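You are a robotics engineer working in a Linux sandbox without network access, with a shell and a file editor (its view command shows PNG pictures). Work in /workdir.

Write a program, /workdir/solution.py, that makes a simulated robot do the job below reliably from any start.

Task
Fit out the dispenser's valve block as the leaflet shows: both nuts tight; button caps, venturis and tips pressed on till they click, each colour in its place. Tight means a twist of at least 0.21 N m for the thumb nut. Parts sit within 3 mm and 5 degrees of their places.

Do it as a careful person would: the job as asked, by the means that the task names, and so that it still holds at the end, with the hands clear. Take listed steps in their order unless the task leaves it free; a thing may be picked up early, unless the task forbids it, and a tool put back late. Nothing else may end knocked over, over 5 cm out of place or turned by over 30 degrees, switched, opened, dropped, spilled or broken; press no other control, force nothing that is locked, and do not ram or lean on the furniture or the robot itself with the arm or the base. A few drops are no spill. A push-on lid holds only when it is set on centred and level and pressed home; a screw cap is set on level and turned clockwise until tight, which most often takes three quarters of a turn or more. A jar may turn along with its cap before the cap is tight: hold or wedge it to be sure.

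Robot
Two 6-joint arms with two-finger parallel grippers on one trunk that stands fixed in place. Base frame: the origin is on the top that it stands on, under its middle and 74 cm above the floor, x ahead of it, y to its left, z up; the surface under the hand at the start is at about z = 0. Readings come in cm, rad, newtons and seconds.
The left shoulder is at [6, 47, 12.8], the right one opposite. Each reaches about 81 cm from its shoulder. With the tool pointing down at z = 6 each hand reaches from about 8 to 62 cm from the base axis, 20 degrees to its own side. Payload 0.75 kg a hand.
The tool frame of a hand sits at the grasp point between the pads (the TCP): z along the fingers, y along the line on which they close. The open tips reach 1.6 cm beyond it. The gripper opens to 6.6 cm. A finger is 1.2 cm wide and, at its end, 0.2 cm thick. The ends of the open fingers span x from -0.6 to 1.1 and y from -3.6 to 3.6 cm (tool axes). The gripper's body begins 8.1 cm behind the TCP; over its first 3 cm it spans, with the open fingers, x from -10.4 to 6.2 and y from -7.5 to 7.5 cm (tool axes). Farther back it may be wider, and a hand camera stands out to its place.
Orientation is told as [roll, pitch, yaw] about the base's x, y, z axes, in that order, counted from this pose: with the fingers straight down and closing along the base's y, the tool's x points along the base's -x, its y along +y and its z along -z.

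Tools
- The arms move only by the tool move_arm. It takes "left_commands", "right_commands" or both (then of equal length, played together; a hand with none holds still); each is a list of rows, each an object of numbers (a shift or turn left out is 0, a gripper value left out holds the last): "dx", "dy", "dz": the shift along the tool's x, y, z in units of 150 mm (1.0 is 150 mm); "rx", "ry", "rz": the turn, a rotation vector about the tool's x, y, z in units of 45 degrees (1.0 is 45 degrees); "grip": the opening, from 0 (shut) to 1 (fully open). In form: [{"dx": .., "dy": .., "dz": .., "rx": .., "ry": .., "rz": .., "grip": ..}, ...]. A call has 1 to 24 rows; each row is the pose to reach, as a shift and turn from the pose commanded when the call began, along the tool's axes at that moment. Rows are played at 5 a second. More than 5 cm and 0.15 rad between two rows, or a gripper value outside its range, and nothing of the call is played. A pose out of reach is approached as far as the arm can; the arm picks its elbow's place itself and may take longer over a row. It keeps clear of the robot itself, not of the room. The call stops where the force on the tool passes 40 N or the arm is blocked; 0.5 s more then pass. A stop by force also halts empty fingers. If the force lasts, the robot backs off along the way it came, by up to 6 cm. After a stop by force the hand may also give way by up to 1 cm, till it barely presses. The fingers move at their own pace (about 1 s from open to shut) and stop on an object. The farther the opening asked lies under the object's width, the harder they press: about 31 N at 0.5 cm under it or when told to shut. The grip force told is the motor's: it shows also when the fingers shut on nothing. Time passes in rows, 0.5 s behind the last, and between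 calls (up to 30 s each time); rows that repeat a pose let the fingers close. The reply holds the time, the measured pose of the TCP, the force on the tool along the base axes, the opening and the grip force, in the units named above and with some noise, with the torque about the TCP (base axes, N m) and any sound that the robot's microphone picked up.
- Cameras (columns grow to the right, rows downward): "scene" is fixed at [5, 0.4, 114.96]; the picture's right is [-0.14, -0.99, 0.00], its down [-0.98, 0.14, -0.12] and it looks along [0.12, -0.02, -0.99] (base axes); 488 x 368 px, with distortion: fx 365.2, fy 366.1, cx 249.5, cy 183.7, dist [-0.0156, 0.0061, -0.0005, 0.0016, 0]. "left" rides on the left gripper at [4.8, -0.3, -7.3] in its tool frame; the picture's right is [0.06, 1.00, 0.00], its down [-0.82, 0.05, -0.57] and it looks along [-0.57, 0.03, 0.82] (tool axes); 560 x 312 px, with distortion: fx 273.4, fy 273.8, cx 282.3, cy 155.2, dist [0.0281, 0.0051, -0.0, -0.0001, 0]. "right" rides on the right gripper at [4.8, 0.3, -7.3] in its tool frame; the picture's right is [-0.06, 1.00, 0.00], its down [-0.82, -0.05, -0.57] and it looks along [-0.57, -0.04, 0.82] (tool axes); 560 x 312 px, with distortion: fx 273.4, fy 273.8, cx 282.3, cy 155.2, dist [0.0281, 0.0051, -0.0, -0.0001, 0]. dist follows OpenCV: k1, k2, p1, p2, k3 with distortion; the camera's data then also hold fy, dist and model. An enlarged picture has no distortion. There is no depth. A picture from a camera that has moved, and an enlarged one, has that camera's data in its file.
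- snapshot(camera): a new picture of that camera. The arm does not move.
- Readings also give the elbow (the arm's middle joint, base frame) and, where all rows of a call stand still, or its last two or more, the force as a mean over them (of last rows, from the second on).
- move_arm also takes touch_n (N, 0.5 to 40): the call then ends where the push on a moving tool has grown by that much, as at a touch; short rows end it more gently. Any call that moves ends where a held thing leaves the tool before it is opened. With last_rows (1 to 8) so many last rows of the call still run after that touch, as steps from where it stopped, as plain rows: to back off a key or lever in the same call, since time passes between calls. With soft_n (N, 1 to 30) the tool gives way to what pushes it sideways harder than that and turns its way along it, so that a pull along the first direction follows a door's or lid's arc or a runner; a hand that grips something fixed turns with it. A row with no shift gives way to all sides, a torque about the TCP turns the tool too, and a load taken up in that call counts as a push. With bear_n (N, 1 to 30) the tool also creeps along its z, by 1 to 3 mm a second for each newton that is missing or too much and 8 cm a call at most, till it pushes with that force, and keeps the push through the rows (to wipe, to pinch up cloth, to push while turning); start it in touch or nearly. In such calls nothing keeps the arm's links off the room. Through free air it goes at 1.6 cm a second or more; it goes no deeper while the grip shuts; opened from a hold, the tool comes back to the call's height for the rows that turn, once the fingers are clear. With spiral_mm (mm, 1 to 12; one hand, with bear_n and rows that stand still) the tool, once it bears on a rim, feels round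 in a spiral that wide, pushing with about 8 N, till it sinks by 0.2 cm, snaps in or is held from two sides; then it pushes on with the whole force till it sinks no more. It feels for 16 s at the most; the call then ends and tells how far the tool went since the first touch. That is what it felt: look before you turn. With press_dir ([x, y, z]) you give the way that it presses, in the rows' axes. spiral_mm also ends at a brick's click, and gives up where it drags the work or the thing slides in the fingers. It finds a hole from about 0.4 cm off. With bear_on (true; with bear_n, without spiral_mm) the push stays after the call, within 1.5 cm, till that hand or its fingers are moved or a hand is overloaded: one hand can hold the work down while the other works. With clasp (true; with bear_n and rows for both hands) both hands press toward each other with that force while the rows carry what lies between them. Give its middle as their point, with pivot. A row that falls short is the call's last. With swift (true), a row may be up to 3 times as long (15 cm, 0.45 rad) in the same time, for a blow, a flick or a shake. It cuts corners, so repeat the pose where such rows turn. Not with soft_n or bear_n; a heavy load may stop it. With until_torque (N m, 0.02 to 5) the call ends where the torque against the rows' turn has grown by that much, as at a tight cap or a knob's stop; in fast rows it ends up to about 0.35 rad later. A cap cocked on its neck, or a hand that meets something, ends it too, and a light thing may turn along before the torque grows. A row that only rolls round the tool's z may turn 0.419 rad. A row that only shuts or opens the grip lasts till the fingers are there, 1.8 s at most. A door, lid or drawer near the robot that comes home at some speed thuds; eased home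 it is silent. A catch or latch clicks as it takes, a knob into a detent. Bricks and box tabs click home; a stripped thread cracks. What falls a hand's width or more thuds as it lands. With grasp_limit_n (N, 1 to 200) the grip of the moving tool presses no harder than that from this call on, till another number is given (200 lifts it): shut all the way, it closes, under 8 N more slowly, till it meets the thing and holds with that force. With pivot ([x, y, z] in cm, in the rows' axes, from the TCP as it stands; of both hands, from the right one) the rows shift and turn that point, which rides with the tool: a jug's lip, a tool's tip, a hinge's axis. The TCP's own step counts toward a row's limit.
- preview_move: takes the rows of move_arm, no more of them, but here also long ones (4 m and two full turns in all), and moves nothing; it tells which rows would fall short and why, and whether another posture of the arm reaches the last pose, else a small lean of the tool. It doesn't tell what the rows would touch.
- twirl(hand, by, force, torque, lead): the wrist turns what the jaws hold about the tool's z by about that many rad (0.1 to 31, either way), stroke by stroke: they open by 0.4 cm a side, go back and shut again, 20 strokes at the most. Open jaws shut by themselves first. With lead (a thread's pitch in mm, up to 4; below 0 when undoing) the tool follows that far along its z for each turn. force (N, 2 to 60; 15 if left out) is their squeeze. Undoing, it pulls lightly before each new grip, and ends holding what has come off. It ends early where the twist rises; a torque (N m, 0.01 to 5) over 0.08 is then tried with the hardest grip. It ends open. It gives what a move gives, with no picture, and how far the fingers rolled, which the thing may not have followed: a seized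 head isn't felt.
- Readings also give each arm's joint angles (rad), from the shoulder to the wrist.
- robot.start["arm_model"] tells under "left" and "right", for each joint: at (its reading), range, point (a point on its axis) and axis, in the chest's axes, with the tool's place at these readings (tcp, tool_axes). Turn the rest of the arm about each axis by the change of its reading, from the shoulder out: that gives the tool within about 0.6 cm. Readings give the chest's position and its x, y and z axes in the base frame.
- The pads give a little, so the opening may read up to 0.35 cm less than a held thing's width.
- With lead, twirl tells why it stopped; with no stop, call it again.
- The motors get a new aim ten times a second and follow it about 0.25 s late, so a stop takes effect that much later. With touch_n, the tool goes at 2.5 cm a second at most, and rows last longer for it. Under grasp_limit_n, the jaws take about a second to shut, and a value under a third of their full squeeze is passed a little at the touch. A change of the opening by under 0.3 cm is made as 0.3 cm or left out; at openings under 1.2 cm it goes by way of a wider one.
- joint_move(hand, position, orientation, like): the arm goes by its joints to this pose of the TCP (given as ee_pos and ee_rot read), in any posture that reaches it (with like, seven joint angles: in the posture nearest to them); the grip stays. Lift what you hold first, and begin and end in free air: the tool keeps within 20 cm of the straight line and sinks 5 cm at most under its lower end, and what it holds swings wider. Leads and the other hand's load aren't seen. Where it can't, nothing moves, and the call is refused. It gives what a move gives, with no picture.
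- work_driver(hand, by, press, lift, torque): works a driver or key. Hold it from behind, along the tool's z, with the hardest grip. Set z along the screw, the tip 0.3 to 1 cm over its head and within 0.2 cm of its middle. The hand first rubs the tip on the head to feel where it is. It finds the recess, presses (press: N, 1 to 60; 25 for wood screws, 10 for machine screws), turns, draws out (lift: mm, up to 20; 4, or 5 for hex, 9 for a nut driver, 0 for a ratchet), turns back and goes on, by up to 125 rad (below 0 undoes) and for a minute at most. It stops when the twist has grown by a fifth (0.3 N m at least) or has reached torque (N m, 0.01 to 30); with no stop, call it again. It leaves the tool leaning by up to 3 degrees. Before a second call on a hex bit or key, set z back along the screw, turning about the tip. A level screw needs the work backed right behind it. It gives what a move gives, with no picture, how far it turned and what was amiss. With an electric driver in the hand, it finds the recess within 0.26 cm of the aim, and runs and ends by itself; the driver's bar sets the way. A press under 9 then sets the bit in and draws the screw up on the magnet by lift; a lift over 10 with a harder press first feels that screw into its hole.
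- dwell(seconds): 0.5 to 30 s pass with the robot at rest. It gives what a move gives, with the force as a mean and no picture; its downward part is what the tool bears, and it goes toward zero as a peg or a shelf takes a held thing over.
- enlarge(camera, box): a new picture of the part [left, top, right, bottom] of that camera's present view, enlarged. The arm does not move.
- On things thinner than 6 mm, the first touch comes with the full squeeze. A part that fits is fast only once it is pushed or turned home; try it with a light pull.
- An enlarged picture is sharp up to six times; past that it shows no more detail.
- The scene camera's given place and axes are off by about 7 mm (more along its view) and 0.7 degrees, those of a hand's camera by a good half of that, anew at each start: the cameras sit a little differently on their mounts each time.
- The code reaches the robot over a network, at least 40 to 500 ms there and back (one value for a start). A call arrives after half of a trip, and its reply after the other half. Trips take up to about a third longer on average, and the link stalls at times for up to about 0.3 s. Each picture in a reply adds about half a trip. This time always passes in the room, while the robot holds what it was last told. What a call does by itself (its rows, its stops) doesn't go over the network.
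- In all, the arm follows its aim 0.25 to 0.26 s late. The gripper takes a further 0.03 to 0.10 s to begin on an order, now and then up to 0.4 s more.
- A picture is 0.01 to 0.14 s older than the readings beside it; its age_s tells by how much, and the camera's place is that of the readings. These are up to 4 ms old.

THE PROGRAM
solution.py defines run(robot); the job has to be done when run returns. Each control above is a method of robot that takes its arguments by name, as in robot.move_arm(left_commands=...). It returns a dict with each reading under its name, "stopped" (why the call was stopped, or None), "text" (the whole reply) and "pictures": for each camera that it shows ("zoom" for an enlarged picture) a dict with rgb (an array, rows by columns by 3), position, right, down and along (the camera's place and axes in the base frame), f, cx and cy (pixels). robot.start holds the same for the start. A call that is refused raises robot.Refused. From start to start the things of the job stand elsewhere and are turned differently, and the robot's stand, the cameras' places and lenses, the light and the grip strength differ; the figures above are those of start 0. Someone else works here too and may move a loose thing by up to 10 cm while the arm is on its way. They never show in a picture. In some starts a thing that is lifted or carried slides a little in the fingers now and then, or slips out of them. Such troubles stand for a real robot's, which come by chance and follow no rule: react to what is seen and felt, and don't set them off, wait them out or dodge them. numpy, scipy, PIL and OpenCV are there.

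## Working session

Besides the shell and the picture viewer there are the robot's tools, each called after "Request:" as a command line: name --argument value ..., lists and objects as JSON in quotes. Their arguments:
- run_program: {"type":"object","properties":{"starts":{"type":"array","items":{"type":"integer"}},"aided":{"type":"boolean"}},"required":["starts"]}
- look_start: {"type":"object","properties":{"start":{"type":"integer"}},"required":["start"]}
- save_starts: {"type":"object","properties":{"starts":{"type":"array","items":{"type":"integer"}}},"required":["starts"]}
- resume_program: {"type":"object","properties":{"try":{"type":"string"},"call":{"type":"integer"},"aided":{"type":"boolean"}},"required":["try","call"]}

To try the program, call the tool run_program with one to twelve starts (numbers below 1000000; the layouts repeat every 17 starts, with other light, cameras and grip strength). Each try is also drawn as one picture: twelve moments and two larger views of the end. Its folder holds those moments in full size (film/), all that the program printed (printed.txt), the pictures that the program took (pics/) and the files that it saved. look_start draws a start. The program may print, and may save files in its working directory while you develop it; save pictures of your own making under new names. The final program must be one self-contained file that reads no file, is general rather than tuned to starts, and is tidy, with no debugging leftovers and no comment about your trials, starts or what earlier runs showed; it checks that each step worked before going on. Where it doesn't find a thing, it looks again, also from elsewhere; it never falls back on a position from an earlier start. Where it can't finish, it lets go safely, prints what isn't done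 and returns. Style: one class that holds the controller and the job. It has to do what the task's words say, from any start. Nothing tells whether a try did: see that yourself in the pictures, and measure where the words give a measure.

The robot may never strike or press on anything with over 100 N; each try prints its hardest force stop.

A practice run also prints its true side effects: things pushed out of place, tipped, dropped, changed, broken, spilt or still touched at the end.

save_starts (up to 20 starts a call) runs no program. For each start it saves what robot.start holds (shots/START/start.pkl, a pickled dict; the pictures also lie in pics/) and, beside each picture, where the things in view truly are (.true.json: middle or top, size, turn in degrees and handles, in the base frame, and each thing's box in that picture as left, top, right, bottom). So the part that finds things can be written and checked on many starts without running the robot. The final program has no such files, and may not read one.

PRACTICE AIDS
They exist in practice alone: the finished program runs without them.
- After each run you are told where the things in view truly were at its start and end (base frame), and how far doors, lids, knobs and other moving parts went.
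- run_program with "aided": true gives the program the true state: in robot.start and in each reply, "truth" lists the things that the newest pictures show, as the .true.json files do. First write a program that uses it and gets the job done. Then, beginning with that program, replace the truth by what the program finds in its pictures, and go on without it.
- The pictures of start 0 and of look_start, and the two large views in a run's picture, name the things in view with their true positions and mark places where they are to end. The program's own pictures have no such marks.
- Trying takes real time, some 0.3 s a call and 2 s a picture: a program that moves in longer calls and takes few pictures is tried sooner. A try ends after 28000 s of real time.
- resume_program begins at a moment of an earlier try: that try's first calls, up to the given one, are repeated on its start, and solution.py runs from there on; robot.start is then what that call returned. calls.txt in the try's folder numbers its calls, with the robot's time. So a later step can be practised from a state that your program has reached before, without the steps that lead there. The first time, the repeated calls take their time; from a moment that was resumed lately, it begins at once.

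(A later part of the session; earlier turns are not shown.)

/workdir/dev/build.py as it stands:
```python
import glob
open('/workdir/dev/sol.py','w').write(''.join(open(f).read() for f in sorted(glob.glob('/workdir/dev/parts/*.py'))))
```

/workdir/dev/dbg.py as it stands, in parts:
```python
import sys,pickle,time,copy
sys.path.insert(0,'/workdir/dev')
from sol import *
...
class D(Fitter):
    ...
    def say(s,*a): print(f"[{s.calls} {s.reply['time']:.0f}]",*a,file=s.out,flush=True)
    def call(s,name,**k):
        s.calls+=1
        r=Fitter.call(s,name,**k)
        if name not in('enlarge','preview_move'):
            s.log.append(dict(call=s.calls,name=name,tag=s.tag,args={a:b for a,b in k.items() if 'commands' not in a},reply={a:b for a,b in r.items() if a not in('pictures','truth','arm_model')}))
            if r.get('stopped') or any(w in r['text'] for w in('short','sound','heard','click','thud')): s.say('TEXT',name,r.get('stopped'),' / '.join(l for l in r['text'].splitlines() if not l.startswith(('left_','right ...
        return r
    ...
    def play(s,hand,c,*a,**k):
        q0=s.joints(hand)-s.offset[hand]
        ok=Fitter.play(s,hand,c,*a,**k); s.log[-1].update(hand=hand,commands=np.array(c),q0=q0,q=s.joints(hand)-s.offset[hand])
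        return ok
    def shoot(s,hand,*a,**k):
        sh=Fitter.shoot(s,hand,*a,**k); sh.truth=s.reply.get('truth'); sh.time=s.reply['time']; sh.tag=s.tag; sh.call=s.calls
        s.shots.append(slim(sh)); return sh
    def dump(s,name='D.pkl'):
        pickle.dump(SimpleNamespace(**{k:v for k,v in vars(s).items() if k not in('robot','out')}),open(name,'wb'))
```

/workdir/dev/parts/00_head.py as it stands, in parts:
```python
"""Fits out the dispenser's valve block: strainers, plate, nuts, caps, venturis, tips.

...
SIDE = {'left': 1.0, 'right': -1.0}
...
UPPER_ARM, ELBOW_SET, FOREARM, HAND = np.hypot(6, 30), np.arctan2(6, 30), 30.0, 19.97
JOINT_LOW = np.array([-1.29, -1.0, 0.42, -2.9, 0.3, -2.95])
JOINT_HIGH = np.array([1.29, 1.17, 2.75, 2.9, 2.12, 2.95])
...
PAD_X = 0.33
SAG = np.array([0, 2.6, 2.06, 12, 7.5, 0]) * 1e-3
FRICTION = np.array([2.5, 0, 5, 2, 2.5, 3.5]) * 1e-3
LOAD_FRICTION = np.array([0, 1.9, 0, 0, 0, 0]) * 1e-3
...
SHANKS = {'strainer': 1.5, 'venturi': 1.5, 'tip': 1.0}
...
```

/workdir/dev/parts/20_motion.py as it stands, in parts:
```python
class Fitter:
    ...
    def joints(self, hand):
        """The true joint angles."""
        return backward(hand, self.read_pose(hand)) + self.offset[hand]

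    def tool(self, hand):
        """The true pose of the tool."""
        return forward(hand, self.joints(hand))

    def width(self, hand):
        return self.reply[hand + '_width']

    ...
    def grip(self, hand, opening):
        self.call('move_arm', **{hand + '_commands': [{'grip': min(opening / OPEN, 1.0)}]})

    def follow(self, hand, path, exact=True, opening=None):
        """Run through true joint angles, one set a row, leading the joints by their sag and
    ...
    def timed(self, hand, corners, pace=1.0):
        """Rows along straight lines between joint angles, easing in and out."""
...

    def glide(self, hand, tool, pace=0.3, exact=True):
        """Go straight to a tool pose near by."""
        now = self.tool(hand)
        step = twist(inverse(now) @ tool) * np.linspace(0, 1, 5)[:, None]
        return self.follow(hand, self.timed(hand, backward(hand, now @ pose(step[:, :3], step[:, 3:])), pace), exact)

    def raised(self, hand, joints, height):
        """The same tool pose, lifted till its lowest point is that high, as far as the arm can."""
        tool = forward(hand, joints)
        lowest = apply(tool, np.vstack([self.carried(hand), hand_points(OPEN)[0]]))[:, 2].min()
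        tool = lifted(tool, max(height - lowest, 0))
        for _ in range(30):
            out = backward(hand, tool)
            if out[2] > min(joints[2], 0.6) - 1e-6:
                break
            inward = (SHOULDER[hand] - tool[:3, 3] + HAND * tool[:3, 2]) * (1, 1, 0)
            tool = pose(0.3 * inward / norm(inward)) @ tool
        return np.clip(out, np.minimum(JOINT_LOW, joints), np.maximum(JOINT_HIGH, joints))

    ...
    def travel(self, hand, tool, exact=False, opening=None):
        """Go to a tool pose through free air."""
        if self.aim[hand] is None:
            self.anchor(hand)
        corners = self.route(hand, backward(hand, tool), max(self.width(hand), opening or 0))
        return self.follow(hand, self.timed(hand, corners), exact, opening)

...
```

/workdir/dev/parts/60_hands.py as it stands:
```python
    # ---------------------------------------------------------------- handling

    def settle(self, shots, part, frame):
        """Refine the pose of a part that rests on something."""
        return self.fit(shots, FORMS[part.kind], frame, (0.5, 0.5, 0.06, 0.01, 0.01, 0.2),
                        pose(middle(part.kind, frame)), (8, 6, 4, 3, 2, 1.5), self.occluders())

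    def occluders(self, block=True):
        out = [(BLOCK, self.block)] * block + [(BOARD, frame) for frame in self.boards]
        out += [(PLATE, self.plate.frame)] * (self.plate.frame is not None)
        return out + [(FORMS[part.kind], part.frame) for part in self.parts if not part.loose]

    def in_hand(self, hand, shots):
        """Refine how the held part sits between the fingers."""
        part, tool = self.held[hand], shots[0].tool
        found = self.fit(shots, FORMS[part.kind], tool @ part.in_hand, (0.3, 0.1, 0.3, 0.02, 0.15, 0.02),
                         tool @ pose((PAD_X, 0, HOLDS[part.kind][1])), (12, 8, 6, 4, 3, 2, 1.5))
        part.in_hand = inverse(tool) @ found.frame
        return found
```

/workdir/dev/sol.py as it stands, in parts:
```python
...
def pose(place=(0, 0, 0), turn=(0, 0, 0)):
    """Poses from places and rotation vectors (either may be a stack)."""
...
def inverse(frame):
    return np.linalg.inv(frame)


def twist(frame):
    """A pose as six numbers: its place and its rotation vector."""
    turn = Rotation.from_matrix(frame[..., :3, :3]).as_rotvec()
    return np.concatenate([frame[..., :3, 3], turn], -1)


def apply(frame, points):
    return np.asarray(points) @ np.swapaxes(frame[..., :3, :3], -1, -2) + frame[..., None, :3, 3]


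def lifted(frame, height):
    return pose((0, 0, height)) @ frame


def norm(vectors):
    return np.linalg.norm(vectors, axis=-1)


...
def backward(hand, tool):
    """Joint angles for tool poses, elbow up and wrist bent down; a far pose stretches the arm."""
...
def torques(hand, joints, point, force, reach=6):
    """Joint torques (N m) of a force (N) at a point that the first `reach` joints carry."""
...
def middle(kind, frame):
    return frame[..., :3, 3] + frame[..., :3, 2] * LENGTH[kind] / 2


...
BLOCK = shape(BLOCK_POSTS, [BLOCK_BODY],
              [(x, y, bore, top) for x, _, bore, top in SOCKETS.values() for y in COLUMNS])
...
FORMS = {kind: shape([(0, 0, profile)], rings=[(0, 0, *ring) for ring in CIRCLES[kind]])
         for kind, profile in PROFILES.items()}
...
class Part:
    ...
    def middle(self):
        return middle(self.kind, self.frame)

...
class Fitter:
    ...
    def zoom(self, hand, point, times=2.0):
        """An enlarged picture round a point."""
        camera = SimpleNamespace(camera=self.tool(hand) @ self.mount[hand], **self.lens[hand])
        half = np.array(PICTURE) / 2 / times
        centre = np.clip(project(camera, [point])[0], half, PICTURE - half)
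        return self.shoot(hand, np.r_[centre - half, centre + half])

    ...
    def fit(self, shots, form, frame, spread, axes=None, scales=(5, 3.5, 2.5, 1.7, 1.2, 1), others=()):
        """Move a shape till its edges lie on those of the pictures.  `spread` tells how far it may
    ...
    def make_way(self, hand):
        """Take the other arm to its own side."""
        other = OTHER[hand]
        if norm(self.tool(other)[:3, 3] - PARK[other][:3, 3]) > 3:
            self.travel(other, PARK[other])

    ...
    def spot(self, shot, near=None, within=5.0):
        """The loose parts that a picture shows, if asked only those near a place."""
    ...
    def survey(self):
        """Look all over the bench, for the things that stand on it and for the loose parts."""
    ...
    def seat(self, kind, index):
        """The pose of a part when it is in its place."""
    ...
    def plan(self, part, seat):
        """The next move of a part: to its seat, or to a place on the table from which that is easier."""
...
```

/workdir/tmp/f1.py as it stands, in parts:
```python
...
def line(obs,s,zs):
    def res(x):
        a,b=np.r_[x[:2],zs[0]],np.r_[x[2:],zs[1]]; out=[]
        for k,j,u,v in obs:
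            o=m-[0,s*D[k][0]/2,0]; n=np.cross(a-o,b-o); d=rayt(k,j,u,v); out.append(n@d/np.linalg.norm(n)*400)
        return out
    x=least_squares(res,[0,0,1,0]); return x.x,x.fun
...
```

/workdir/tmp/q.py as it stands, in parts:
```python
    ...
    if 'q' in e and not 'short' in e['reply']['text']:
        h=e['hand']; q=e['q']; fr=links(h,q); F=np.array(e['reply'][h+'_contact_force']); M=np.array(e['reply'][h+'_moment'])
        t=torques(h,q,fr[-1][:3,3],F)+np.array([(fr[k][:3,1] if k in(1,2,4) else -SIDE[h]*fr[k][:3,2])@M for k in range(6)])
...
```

```bash
cd /workdir
python - <<'E'
p='dev/parts/00_head.py'; s=open(p).read()
s=s.replace("FRICTION = np.array([2.5, 0, 5","GIVE = np.array([4, 3.0, 3.0, 12, 7.5, 15]) * 1e-3\nFRICTION = np.array([2.5, 0, 5")
s=s.replace("0.42, -2.9, 0.3, -2.95])","0.42, -2.9, 0.4, -2.95])")
open(p,'w').write(s)
p='dev/parts/20_motion.py'; s=open(p).read()
a=s.index("    def glide("); b=s.index("    def raised(")
s=s[:a]+'''    def line(self, hand, start, end):
        """Joint angles along the straight way between two tool poses."""
        step = twist(inverse(start) @ end) * np.linspace(0, 1, 5)[:, None]
        return list(backward(hand, start @ pose(step[:, :3], step[:, 3:])))

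    def glide(self, hand, tool, pace=0.3, exact=True):
        """Go straight to a tool pose near by."""
        return self.follow(hand, self.timed(hand, self.line(hand, self.tool(hand), tool), pace), exact)

    def nudge(self, hand, tool, point, within=0.04):
        """Correct the arm till a point of the tool is where this tool pose has it."""
        goal = backward(hand, tool)
        for _ in range(6):
            miss = (apply(self.tool(hand), [point]) - apply(tool, [point]))[0]
            self.say('nudge', miss, (goal - self.joints(hand)) * 1e3, self.bias[hand] * 1e3)
            if norm(miss * (1, 1, 0.4)) < within:
                return True
            self.bias[hand] += 0.5 * np.clip(goal - self.joints(hand), -0.004, 0.004)
            self.follow(hand, [goal])
        return False

'''+s[b:]
open(p,'w').write(s)
E
cat >> dev/parts/60_hands.py <<'E'
    @staticmethod
    def aligned(tool, in_hand, goal):
        """The tool pose next to this one that puts a round part on its goal."""
        part = tool @ in_hand
        turn = Rotation.align_vectors([goal[:3, 2]], [part[:3, 2]])[0].as_rotvec()
        return pose(goal[:3, 3], turn) @ pose(-part[:3, 3]) @ tool

    def block_here(self, shot):
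        """The block's pose as this picture shows it."""
        part = self.held[shot.hand]
        others = self.occluders(False) + ([(FORMS[part.kind], shot.tool @ part.in_hand)] if part else [])
        return self.fit([shot], BLOCK, self.block, (0.2, 0.2, 0.1, 0.004, 0.004, 0.004), pose(shot.tool[:3, 3]),
                        (6, 4, 3, 2, 1.5, 1), others)

E
python dev/build.py
cat > solution.py <<'E'
import sys
sys.path.insert(0,'/workdir/dev')
from dbg import *
DEG=np.array([1,1,1,57.3,57.3,57.3])
class X(D):
    def take(s,m,p):
        h=m.hand; s.make_way(h); s.tag='hover '+p.kind
        s.travel(h,lifted(m.take,2.5),True,m.opening)
        shots=[s.shoot(h),s.zoom(h,p.middle)]; F=[q for q in s.spot(shots[0],p.middle,2.5) if q.kind==p.kind]
        f=s.settle(shots,p,p.frame); d=f.frame@inverse(p.frame)
        s.say('look',p.kind,[(round(q.merit,2),q.frame[:3,2]) for q in F],round(f.score,2),middle(p.kind,f.frame)-p.middle,twist(d)[3:]*57)
        T=d@m.take; p.frame=f.frame; s.tag='take '+p.kind
        s.glide(h,T); s.nudge(h,T,(PAD_X,0,1),0.1); s.zoom(h,p.middle)
        s.grip(h,0); s.say('gripped',s.width(h),s.reply[h+'_gripper_force'],s.reply[h+'_contact_force'])
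        p.in_hand=inverse(s.tool(h))@p.frame; s.held[h]=p; s.parts.remove(p); s.glide(h,lifted(T,2.5),0.6,False)
    def look(s,h):
        p=s.held[h]; old=p.in_hand; shots=[s.shoot(h),s.zoom(h,middle(p.kind,s.tool(h)@p.in_hand),1.6)]
        f=s.in_hand(h,shots); s.say('in hand',round(f.score,2),f.count,middle(p.kind,p.in_hand)-middle(p.kind,old),twist(p.in_hand@inverse(old))[3:]*57,'w',s.width(h)); return shots
    def put(s,m,p):
        h=m.hand; s.tag='put '+p.kind; s.travel(h,lifted(m.put,1.5),True); s.look(h)
        T=s.aligned(m.put,p.in_hand,m.goal); s.glide(h,lifted(T,0.2)); s.glide(h,lifted(T,-0.03)); s.say('down',twist(s.tool(h)@p.in_hand)[:3]-m.goal[:3,3],s.reply[h+'_contact_force'])
        s.look(h); s.grip(h,m.span+1.0); s.zoom(h,middle(p.kind,m.goal)); s.held[h]=None; p.frame=m.goal; s.parts.append(p); s.glide(h,lifted(T,3.5),0.4); s.zoom(h,p.middle)
    def insert(s,m,p,i,forces):
        h=m.hand; depth={'cap':0.85,**SHANKS}[p.kind]; s.tag='insert '+p.kind
        s.travel(h,lifted(m.put,depth+0.6),True); shots=s.look(h); b=s.block_here(shots[0]); d=b.frame@inverse(s.block); goal=d@m.goal
        s.say('block',round(b.score,2),b.count,goal[:3,3]-m.goal[:3,3],twist(d)[3:]*57)
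        T=s.aligned(m.put,p.in_hand,goal); s.glide(h,lifted(T,depth+0.2)); s.nudge(h,lifted(T,depth+0.2),p.in_hand[:3,3])
        shots=s.look(h); b=s.block_here(shots[0]); s.say('block again',(b.frame@inverse(s.block)@m.goal)[:3,3]-goal[:3,3])
        def tell(w): s.say(w,(s.tool(h)@p.in_hand)[:3,3]-goal[:3,3],(s.tool(h)@p.in_hand)[:2,2]*57,s.reply[h+'_contact_force'],s.width(h))
        for z in np.arange(depth-0.3,-0.3,-0.5):
            s.glide(h,lifted(T,max(z,0)),0.12); tell(f'z {z:.1f}')
        base=s.log[-1]['commands'][-1]; tq=torques(h,s.joints(h),goal[:3,3],(0,0,-1.0))
        for F in forces:
            s.play(h,[base+F*tq*GIVE]*3); tell(f'F {F}')
            if 'click' in s.reply['text']: break
        s.look(h); s.play(h,[base]*2); tell('relaxed'); s.grip(h,m.span+0.8); s.held[h]=None; p.frame=m.goal; p.loose=False; s.parts.append(p)
        s.glide(h,lifted(T,3),0.4); sh=s.zoom(h,p.middle); f=s.fit([sh],FORMS[p.kind],goal,(.1,.1,.5,.05,.05,.05),others=[(BLOCK,b.frame)]); s.say('seated',f.frame[:3,3]-goal[:3,3],round(f.score,2))
    def do(s,kind,col,near,i,forces=(8,16,24,32,40)):
        p=min([p for p in s.parts if p.loose and p.kind==kind and p.colour==col],key=lambda p:norm(p.middle[:2]-near)); seat=s.seat(kind,i)
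        for n in range(4):
            m=s.plan(p,seat); s.say('PLAN',kind,m.hand,round(m.cost,1),np.degrees(np.arccos([-m.take[2,2],-m.put[2,2]])),m.goal[:3,3],m.goal[:3,2])
            s.take(m,p)
            if s.width(m.hand)<0.5: s.held[m.hand]=None; return
            if m.goal is seat: return s.insert(m,p,i,forces)
            s.put(m,p)
def run(robot):
    s=X(robot,'/workdir/runs/015_start15/survey.pkl')
    try:
        s.aim={h:None for h in SIDE}
        s.do('strainer','pale',(41,48),0,(5,))
        s.do('cap','red',(40,-32),2)
        s.do('tip','teal',(47,-22),2)
        s.do('venturi','black',(51,33),1)
    finally: s.dump()
E
```

```text
(no output)
```

Request:
resume_program --try "015_start15" --call 112

```text
start 15: the program ran to its end; ended at 386 s after 125 calls; force stops 0; side effects: none; picture: runs/016_start15/film.png
truly, at the start (base frame, cm): inlet strainer middle [46.1, 31.0, 1.4], turned -72.0 degrees; inlet strainer middle [41.5, 48.6, 1.4], turned -16.0 degrees; inlet strainer middle [16.0, 36.3, 1.4], turned -163.0 degrees; inlet strainer middle [29.9, 47.7, 1.4], turned -11.0 degrees; retaining plate middle [43.3, -0.3, 1.8], turned -83.0 degrees; venturi middle [36.1, 42.4, 1.2], turned -174.0 degrees; metering tip middle [42.5, -49.3, 0.7], turned 3.0 degrees; button cap middle [25.6, -21.0, 0.9], turned -112.0 degrees; venturi middle [15.1, 24.4, 1.2], turned 31.0 degrees; metering tip middle [26.2, -31.7, 0.7], turned -125.0 degrees; button cap middle [37.3, -10.5, 0.9], turned 95.0 degrees; venturi middle [19.9, 16.9, 1.2], turned 83.0 degrees; metering tip middle [48.0, -22.4, 0.7], turned -137.0 degrees; button cap middle [40.1, -32.8, 2.7], turned -87.0 degrees; venturi middle [51.4, 33.4,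 1.2], turned -82.0 degrees; button cap middle [32.3, -31.2, 2.7], turned -68.0 degrees
truly, at the end (base frame, cm): inlet strainer middle [46.1, 31.0, 1.4], turned -72.0 degrees; inlet strainer middle [33.5, 8.4, 5.5], turned 14.0 degrees; inlet strainer middle [16.0, 36.3, 1.4], turned -163.0 degrees; inlet strainer middle [29.9, 47.7, 1.4], turned -11.0 degrees; retaining plate middle [43.3, -0.3, 1.8], turned -83.0 degrees; venturi middle [36.1, 42.4, 1.2], turned -174.0 degrees; metering tip middle [42.5, -49.3, 0.7], turned 3.0 degrees; button cap middle [25.6, -21.0, 0.9], turned -112.0 degrees; venturi middle [15.1, 24.4, 1.2], turned 31.0 degrees; metering tip middle [26.2, -31.7, 0.7], turned -125.0 degrees; button cap middle [37.3, -10.5, 0.9], turned 95.0 degrees; venturi middle [19.9, 16.9, 1.2], turned 83.0 degrees; metering tip middle [23.9, -4.8, 5.6], turned -62.0 degrees; button cap middle [30.8, -4.8, 8.8], turned -72.0 degrees; venturi middle [27.2, 1.8, 6.9], turned 0.0 degrees; metering tip middle [50.2, -28.7, 0.8], turned 51.0 degrees
```

```bash
cd /workdir && cut -c1-220 runs/016_start15/log.txt
```

```text
[112 217] PLAN strainer left 0.1 [0. 0.] [32.95  8.57  4.06] [0. 0. 1.]
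[119 229] look strainer [(np.float64(0.96), array([0., 0., 1.]))] 0.96 [-0.11  0.18  0.16] [-0.11  0.07  0.01]
[120 232] nudge [ 0.01  0.06 -0.01] [ 1.26  0.91 -1.76  0.77  3.24  2.42] [0. 0. 0. 0. 0. 0.]
[122 233] gripped 2.18 29.1 [-0.1, 0.1, 0.6]
[126 239] in hand 0.92 134 [ 0.04  0.06 -0.02] [-0.09 -0.22 -0.  ] w 2.18
[126 239] block 0.72 340 [0.01 0.   0.01] [0.02 0.09 0.11]
[127 241] nudge [-0.    0.03  0.06] [-2.07  2.08 -1.14  5.17 -0.31 -1.84] [0. 0. 0. 0. 0. 0.]
[128 242] nudge [ 0.1   0.02 -0.12] [ 4.51 -3.46  1.4  -5.11  0.8   4.66] [-1.04  1.04 -0.57  2.   -0.15 -0.92]
[129 244] nudge [-0.01  0.06  0.06] [-0.21  2.75 -2.57  1.39  0.37 -0.89] [ 0.96 -0.69  0.13  0.    0.25  1.08]
[130 245] nudge [0.01 0.05 0.18] [-0.23  2.69  1.71  1.98 -4.66 -1.07] [ 0.86  0.69 -1.16  0.69  0.43  0.64]
[131 247] nudge [ 0.03 -0.   -0.06] [ 0.39 -2.33  1.63  0.22 -0.71  1.01] [ 0.74  2.03 -0.3   1.69 -1.57  0.1 ]
[133 247] in hand 0.92 134 [ 0.   -0.   -0.01] [ 0.03 -0.05  0.  ] w 2.18
[133 247] block again [ 0.02 -0.01  0.  ]
[134 249] z 1.2 [ 0.03 -0.03  1.4 ] [-0.04  0.1 ] [-2.0, 2.2, 1.1] 2.18
[135 251] z 0.7 [-0.04  0.01  0.64] [ 0.19 -0.01] [-1.2, 2.6, -0.8] 2.18
[136 253] z 0.2 [0.06 0.04 0.17] [ 0.07 -0.12] [0.5, -1.6, -0.2] 2.18
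[137 254] F 5 [0.08 0.01 0.16] [-0.04 -0.01] [2.1, -0.4, 7.3] 2.18
[139 254] in hand 0.93 134 [-0.01  0.    0.02] [-0.   -0.29  0.  ] w 2.18
[140 255] relaxed [ 0.07 -0.01  0.19] [-0.21 -0.01] [0.5, -1.6, 0.7] 2.18
[143 258] seated [ 0.06 -0.03  0.13] 0.96
[143 258] PLAN cap right 0.1 [0. 0.] [30.37 -4.65  7.9 ] [0. 0. 1.]
[147 266] look cap [(np.float64(0.97), array([0., 0., 1.]))] 0.77 [ 0.05 -0.12  0.04] [-0.2  -0.32  0.02]
[148 268] nudge [-0.02 -0.03  0.04] [ 0.72  2.28 -1.92 -0.44  0.95 -2.82] [0. 0. 0. 0. 0. 0.]
[150 270] gripped 2.45 29.0 [-0.4, 0.3, 0.3]
[154 275] in hand 0.91 113 [ 0.04  0.   -0.06] [ 0.14  0.01 -0.  ] w 2.45
[154 275] block 0.79 486 [ 0.  0. -0.] [-0.02 -0.1  -0.04]
[155 277] nudge [-0.01  0.03  0.12] [-1.29  0.66  2.85  1.97 -2.55 -0.07] [0. 0. 0. 0. 0. 0.]
[156 279] nudge [-0.04 -0.02 -0.11] [-0.8  -0.18 -3.54  0.73  2.8  -2.43] [-0.64  0.33  1.42  0.98 -1.27 -0.04]
[157 280] nudge [0.02 0.06 0.13] [-1.09 -0.8   5.62  2.01 -3.89 -2.87] [-1.05  0.24 -0.34  1.35  0.13 -1.25]
[158 282] nudge [ 0.06  0.03 -0.02] [-0.07  2.19 -4.15  1.83  7.37 -1.87] [-1.59 -0.16  1.66  2.36 -1.82 -2.69]
[159 283] nudge [-0.09 -0.   -0.14] [ 0.25 -3.    0.2  -4.22 -1.84  4.59] [-1.63  0.93 -0.34  3.27  0.18 -3.62]
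[160 284] nudge [0.09 0.03 0.06] [ 0.04  0.9   0.72  2.85  2.02 -3.92] [-1.5  -0.57 -0.25  1.27 -0.74 -1.62]
[163 286] in hand 0.92 113 [ 0.   -0.   -0.01] [-0.04  0.06  0.  ] w 2.45
[163 286] block again [-0.   -0.01  0.03]
[164 288] z 0.6 [-0.01  0.02  0.54] [0.01 0.04] [-0.9, -0.9, -0.7] 2.45
[165 290] z 0.1 [-0.02  0.02  0.12] [-0.05 -0.13] [0.1, -0.4, 0.0] 2.45
[166 291] F 8 [-0.02  0.01  0.1 ] [-0.05 -0.13] [1.2, 3.0, 7.3] 2.45
[167 292] TEXT move_arm None right joints allow a turn about the tool's z of: [1.92, -4.014] / heard: snap
[167 292] F 16 [-0.02 -0.    0.08] [-0.05 -0.13] [1.3, 1.9, 11.0] 2.45
[168 294] F 24 [ 0.01 -0.   -0.01] [-0.05 -0.13] [2.1, 3.7, 17.9] 2.45
[169 295] F 32 [ 0.01 -0.01 -0.02] [-0.05 -0.13] [1.1, 1.9, 20.4] 2.45
[170 296] F 40 [-0.06 -0.   -0.55] [0.24 0.37] [2.3, 7.6, 21.5] 2.4
[172 296] in hand 0.65 107 [-0.01 -0.01 -0.22] [  0.4  -12.5    0.07] w 2.4
[173 297] relaxed [ 0.14 -0.02 -0.31] [-12.17   0.55] [2.5, 4.4, -7.4] 2.39
[176 300] seated [0.   0.01 0.13] 0.64
[176 300] PLAN tip right 1.7 [52.5 37.5] [23.44 -4.7   4.09] [0. 0. 1.]
[180 308] look tip [] 0.87 [-0.05  0.12  0.11] [ 0.06  0.05 -1.99]
[181 311] nudge [-0.02  0.01  0.07] [ 0.37 -2.36  4.21 -2.75 -6.46  1.26] [-1.48 -0.12  0.11  2.7   0.27 -3.58]
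[183 312] gripped 1.36 28.9 [1.8, 0.7, -0.4]
[188 323] in hand 0.88 46 [ 0.11  0.03 -0.29] [-0.22  0.87 -0.16] w 1.36
[188 323] block 0.74 253 [ 0.03  0.   -0.01] [-0.01  0.04 -0.09]
[189 325] nudge [-0.11  0.03  0.07] [-1.93  1.47  0.29  0.36 -1.92  2.18] [-1.48 -0.12  0.11  2.7   0.27 -3.58]
[190 327] nudge [0.05 0.05 0.05] [ 0.77  0.    0.69 -3.36  0.84  0.47] [-2.45  0.61  0.26  2.87 -0.69 -2.49]
[191 328] nudge [0.03 0.01 0.01] [ 0.34 -0.16  0.25 -0.81  0.6  -0.81] [-2.06  0.62  0.6   1.19 -0.27 -2.26]
[193 328] in hand 0.94 46 [ 0.05 -0.01 -0.03] [0.43 1.36 0.31] w 1.36
[193 328] block again [ 0.02 -0.02  0.  ]
[194 330] z 0.7 [0.02 0.06 1.11] [ 0.8  -1.59] [-0.3, -3.1, 4.5] 1.36
[195 332] z 0.2 [0.04 0.07 0.97] [ 0.93 -1.75] [-0.9, -4.9, 5.0] 1.36
[196 334] F 8 [0.03 0.05 0.72] [ 0.75 -1.37] [-0.7, -1.7, 8.0] 1.36
[197 335] TEXT move_arm None right joints allow a turn about the tool's z of: [1.222, -4.712] / heard: snap
[197 335] F 16 [0.03 0.04 0.2 ] [ 0.61 -1.18] [1.7, 4.6, 9.2] 1.36
[198 336] F 24 [0.02 0.04 0.2 ] [ 0.79 -1.19] [0.2, 3.3, 15.6] 1.36
[199 337] F 32 [0.02 0.04 0.18] [ 0.71 -1.21] [1.3, 2.0, 24.5] 1.36
[200 338] F 40 [0.02 0.   0.14] [ 0.68 -1.1 ] [2.5, 4.6, 24.4] 1.36
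[202 338] in hand 0.93 47 [-0.03  0.01 -0.18] [-0.29 -3.94 -0.23] w 1.36
[203 340] relaxed [ 0.1  -0.21  0.3 ] [-0.66  2.49] [0.5, 3.1, -4.8] 1.36
[206 343] seated [-0.    0.01  0.06] 0.9
[206 343] PLAN venturi left 1.7 [52.5 37.5] [26.69  1.92  4.08] [0. 0. 1.]
[210 352] look venturi [] 0.24 [ 0.08 -0.18  0.01] [-0.01 -0.   -0.17]
[211 355] nudge [ 0.03 -0.04 -0.01] [-0.57 -1.61  1.57 -1.28 -1.08 -0.53] [ 0.74  2.03 -0.3   1.69 -1.57  0.1 ]
[213 356] gripped 2.16 29.0 [-1.7, 0.5, -0.1]
[218 365] in hand 0.9 131 [ 0.01  0.02 -0.37] [ 0.33 -1.48  0.26] w 2.15
[218 365] block 0.69 490 [ 0.03 -0.02 -0.01] [ 0.08 -0.13 -0.1 ]
[219 367] nudge [-0.07 -0.04 -0.02] [-1.58 -3.14  4.4  -0.75 -3.24 -4.56] [ 0.74  2.03 -0.3   1.69 -1.57  0.1 ]
[220 368] nudge [ 0.03 -0.08 -0.13] [ 0.28 -2.07 -0.24 -1.05  4.37  3.43] [-0.05  0.46  1.7   1.31 -3.19 -1.9 ]
[221 370] nudge [ 0.01 -0.02 -0.07] [ 0.48 -2.17  0.85 -1.44  0.34  2.17] [ 0.09 -0.57  1.58  0.79 -1.19 -0.19]
[223 370] in hand 0.82 138 [ 0.03  0.01 -0.01] [-0.25  0.44 -0.21] w 2.15
[223 370] block again [ 0.   -0.01  0.02]
[224 372] z 1.2 [-0.09  0.05  1.04] [ 0.43 -0.42] [-2.3, 1.6, -2.4] 2.15
[225 374] z 0.7 [-0.05  0.04  0.5 ] [ 0.5 -0.5] [-1.6, 2.7, -2.6] 2.15
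[226 375] z 0.2 [-0.03  0.01  0.44] [ 0.28 -0.18] [-1.6, 2.7, 0.4] 2.15
[227 377] F 8 [-0.04 -0.01  0.42] [ 0.28 -0.27] [1.4, -0.9, 7.1] 2.15
[228 378] F 16 [-0.04 -0.01  0.39] [ 0.16 -0.23] [1.3, -2.0, 12.8] 2.15
[229 379] TEXT move_arm None left joints allow a turn about the tool's z of: [4.014, -2.094] / heard: snap
[229 379] F 24 [-0.01  0.03  0.29] [ 0.17 -0.32] [0.3, -0.5, 17.9] 2.15
[230 380] F 32 [-0.01  0.04  0.26] [ 0.11 -0.41] [-0.4, 1.5, 21.6] 2.15
[231 381] F 40 [0.01 0.01 0.19] [-0.06 -0.28] [2.2, -1.3, 31.8] 2.15
[233 381] in hand 0.83 135 [-0.07 -0.01 -0.06] [-0.09 -1.   -0.06] w 2.15
[234 383] relaxed [0.15 0.01 0.22] [-1.   -0.38] [-1.0, 2.4, -2.6] 2.14
[237 386] seated [ 0.12 -0.06  0.32] 0.66
```

```bash
cd /workdir && ls -la . dev dev/parts runs tmp | head -120 && wc -l dev/parts/*.py
```

```text
.:
total 40
drwxr-xr-x  8 agent agent 4096 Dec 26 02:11 .
drwxr-xr-x 22 root  root  4096 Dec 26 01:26 ..
drwxr-xr-x  4 agent agent 4096 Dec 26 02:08 dev
drwxr-xr-x  2 agent agent 4096 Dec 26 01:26 pics
drwxr-xr-x 28 agent agent 4096 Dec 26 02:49 runs
drwxr-xr-x 19 agent agent 4096 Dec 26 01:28 shots
-rw-r--r--  1 agent agent 3909 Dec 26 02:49 solution.py
drwxr-xr-x  3 agent agent 4096 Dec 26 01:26 start0
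drwxr-xr-x  2 agent agent 4096 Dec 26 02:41 tmp

dev:
total 112
drwxr-xr-x 4 agent agent  4096 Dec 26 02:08 .
drwxr-xr-x 8 agent agent  4096 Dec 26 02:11 ..
drwxr-xr-x 2 agent agent  4096 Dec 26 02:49 __pycache__
-rw-r--r-- 1 agent agent  2035 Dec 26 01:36 base.py
-rw-r--r-- 1 agent agent   129 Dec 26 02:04 build.py
-rw-r--r-- 1 agent agent  2208 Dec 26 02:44 dbg.py
drwxr-xr-x 2 agent agent  4096 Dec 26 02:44 parts
-rw-r--r-- 1 agent agent 66944 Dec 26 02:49 sol.py
-rw-r--r-- 1 agent agent  4552 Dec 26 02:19 tools.py
-rw-r--r-- 1 agent agent  7463 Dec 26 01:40 vis0.py

dev/parts:
total 92
drwxr-xr-x 2 agent agent  4096 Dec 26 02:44 .
drwxr-xr-x 4 agent agent  4096 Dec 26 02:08 ..
-rw-r--r-- 1 agent agent  4360 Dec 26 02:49 00_head.py
-rw-r--r-- 1 agent agent 15617 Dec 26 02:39 10_geom.py
-rw-r--r-- 1 agent agent 12468 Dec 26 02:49 20_motion.py
-rw-r--r-- 1 agent agent 15684 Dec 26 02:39 30_see.py
-rw-r--r-- 1 agent agent 11925 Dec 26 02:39 40_find.py
-rw-r--r-- 1 agent agent  5029 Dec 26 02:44 50_plan.py
-rw-r--r-- 1 agent agent  1819 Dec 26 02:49 60_hands.py
-rw-r--r-- 1 agent agent    42 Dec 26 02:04 90_tail.py

runs:
total 112
drwxr-xr-x 28 agent agent 4096 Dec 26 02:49 .
drwxr-xr-x  8 agent agent 4096 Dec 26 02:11 ..
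drwxr-xr-x  3 agent agent 4096 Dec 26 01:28 002_start1
drwxr-xr-x  4 agent agent 4096 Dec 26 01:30 003_start4
drwxr-xr-x  4 agent agent 4096 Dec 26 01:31 004_start4
drwxr-xr-x  4 agent agent 4096 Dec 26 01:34 005_start4
drwxr-xr-x  4 agent agent 4096 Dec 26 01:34 006_start4
drwxr-xr-x  4 agent agent 4096 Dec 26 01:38 007_start4
drwxr-xr-x  4 agent agent 4096 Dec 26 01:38 007_start5
drwxr-xr-x  4 agent agent 4096 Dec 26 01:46 008_start4
drwxr-xr-x  4 agent agent 4096 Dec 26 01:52 009_start7
drwxr-xr-x  4 agent agent 4096 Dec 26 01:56 010_start7
drwxr-xr-x  4 agent agent 4096 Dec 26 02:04 011_start0
drwxr-xr-x  4 agent agent 4096 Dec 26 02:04 011_start8
drwxr-xr-x  4 agent agent 4096 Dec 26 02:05 012_start0
drwxr-xr-x  4 agent agent 4096 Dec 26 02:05 012_start8
drwxr-xr-x  4 agent agent 4096 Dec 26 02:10 013_start0
drwxr-xr-x  4 agent agent 4096 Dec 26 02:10 013_start2
drwxr-xr-x  4 agent agent 4096 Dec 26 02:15 014_start0
drwxr-xr-x  4 agent agent 4096 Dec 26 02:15 014_start11
drwxr-xr-x  4 agent agent 4096 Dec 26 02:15 014_start15
drwxr-xr-x  4 agent agent 4096 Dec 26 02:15 014_start2
drwxr-xr-x  4 agent agent 4096 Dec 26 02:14 014_start3
drwxr-xr-x  4 agent agent 4096 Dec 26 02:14 014_start6
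drwxr-xr-x  4 agent agent 4096 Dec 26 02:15 014_start7
drwxr-xr-x  4 agent agent 4096 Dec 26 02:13 014_start8
drwxr-xr-x  4 agent agent 4096 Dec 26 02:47 015_start15
drwxr-xr-x  4 agent agent 4096 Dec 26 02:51 016_start15

tmp:
total 965912
drwxr-xr-x 2 agent agent      4096 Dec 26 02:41 .
drwxr-xr-x 8 agent agent      4096 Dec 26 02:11 ..
-rw-r--r-- 1 agent agent       824 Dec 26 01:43 G.pkl
-rw-r--r-- 1 agent agent  54903968 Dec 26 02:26 S0.pkl
-rw-r--r-- 1 agent agent  56489076 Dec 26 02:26 S11.pkl
-rw-r--r-- 1 agent agent  58600947 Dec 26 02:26 S15.pkl
-rw-r--r-- 1 agent agent  53854778 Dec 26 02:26 S2.pkl
-rw-r--r-- 1 agent agent  49630864 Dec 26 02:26 S3.pkl
-rw-r--r-- 1 agent agent  31164185 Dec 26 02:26 S6.pkl
-rw-r--r-- 1 agent agent  61236515 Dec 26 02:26 S7.pkl
-rw-r--r-- 1 agent agent  23252325 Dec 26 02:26 S8.pkl
-rw-r--r-- 1 agent agent    570244 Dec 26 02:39 W0.pkl
-rw-r--r-- 1 agent agent    569424 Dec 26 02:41 W11.pkl
-rw-r--r-- 1 agent agent    569760 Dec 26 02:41 W15.pkl
-rw-r--r-- 1 agent agent    569741 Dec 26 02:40 W2.pkl
-rw-r--r-- 1 agent agent    568682 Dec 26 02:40 W3.pkl
-rw-r--r-- 1 agent agent    569355 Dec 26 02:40 W6.pkl
-rw-r--r-- 1 agent agent    570095 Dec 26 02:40 W7.pkl
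-rw-r--r-- 1 agent agent     45533 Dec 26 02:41 W8.pkl
-rw-r--r-- 1 agent agent   2141636 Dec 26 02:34 a.png
-rw-r--r-- 1 agent agent      1462 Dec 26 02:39 d1.py
-rw-r--r-- 1 agent agent      2184 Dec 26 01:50 f1.py
-rw-r--r-- 1 agent agent     10667 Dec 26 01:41 fit4.pkl
-rw-r--r-- 1 agent agent     10667 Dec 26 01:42 fit5.pkl
-rw-r--r-- 1 agent agent     10667 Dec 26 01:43 fitb4.pkl
-rw-r--r-- 1 agent agent     10667 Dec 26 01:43 fitb5.pkl
-rw-r--r-- 1 agent agent      1480 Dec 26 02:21 fix11.pkl
-rw-r--r-- 1 agent agent      1480 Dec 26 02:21 fix15.pkl
-rw-r--r-- 1 agent agent      1480 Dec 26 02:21 fix2.pkl
-rw-r--r-- 1 agent agent      1480 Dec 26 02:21 fix7.pkl
-rw-r--r-- 1 agent agent      1480 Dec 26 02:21 fix8.pkl
-rw-r--r-- 1 agent agent      2495 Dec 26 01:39 g0.py
-rw-r--r-- 1 agent agent       911 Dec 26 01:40 g1.py
-rw-r--r-- 1 agent agent       960 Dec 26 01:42 g2.py
-rw-r--r-- 1 agent agent      1539 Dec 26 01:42 g3.py
-rw-r--r-- 1 agent agent      1970 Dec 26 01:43 g4.py
-rw-r--r-- 1 agent agent      1381 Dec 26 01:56 id.py
-rw-r--r-- 1 agent agent 503336466 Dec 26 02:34 items.pkl
-rw-r--r-- 1 agent agent      1979 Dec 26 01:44 k1.py
-rw-r--r-- 1 agent agent       873 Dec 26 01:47 k2.py
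-rw-r--r-- 1 agent agent  75563943 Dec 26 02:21 l.pkl
-rw-r--r-- 1 agent agent   3453596 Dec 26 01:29 m0.png
-rw-r--r-- 1 agent agent   3182359 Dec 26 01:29 m1.png
-rw-r--r-- 1 agent agent   3436853 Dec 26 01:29 m2.png
-rw-r--r-- 1 agent agent   3373076 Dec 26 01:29 m3.png
-rw-r--r-- 1 agent agent    773720 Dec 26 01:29 m4.png
-rw-r--r-- 1 agent agent       714 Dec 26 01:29 mont.py
-rw-r--r-- 1 agent agent      1118 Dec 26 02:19 p1.py
   80 dev/parts/00_head.py
  345 dev/parts/10_geom.py
  237 dev/parts/20_motion.py
  268 dev/parts/30_see.py
  190 dev/parts/40_find.py
   80 dev/parts/50_plan.py
   34 dev/parts/60_hands.py
    3 dev/parts/90_tail.py
 1237 total
```

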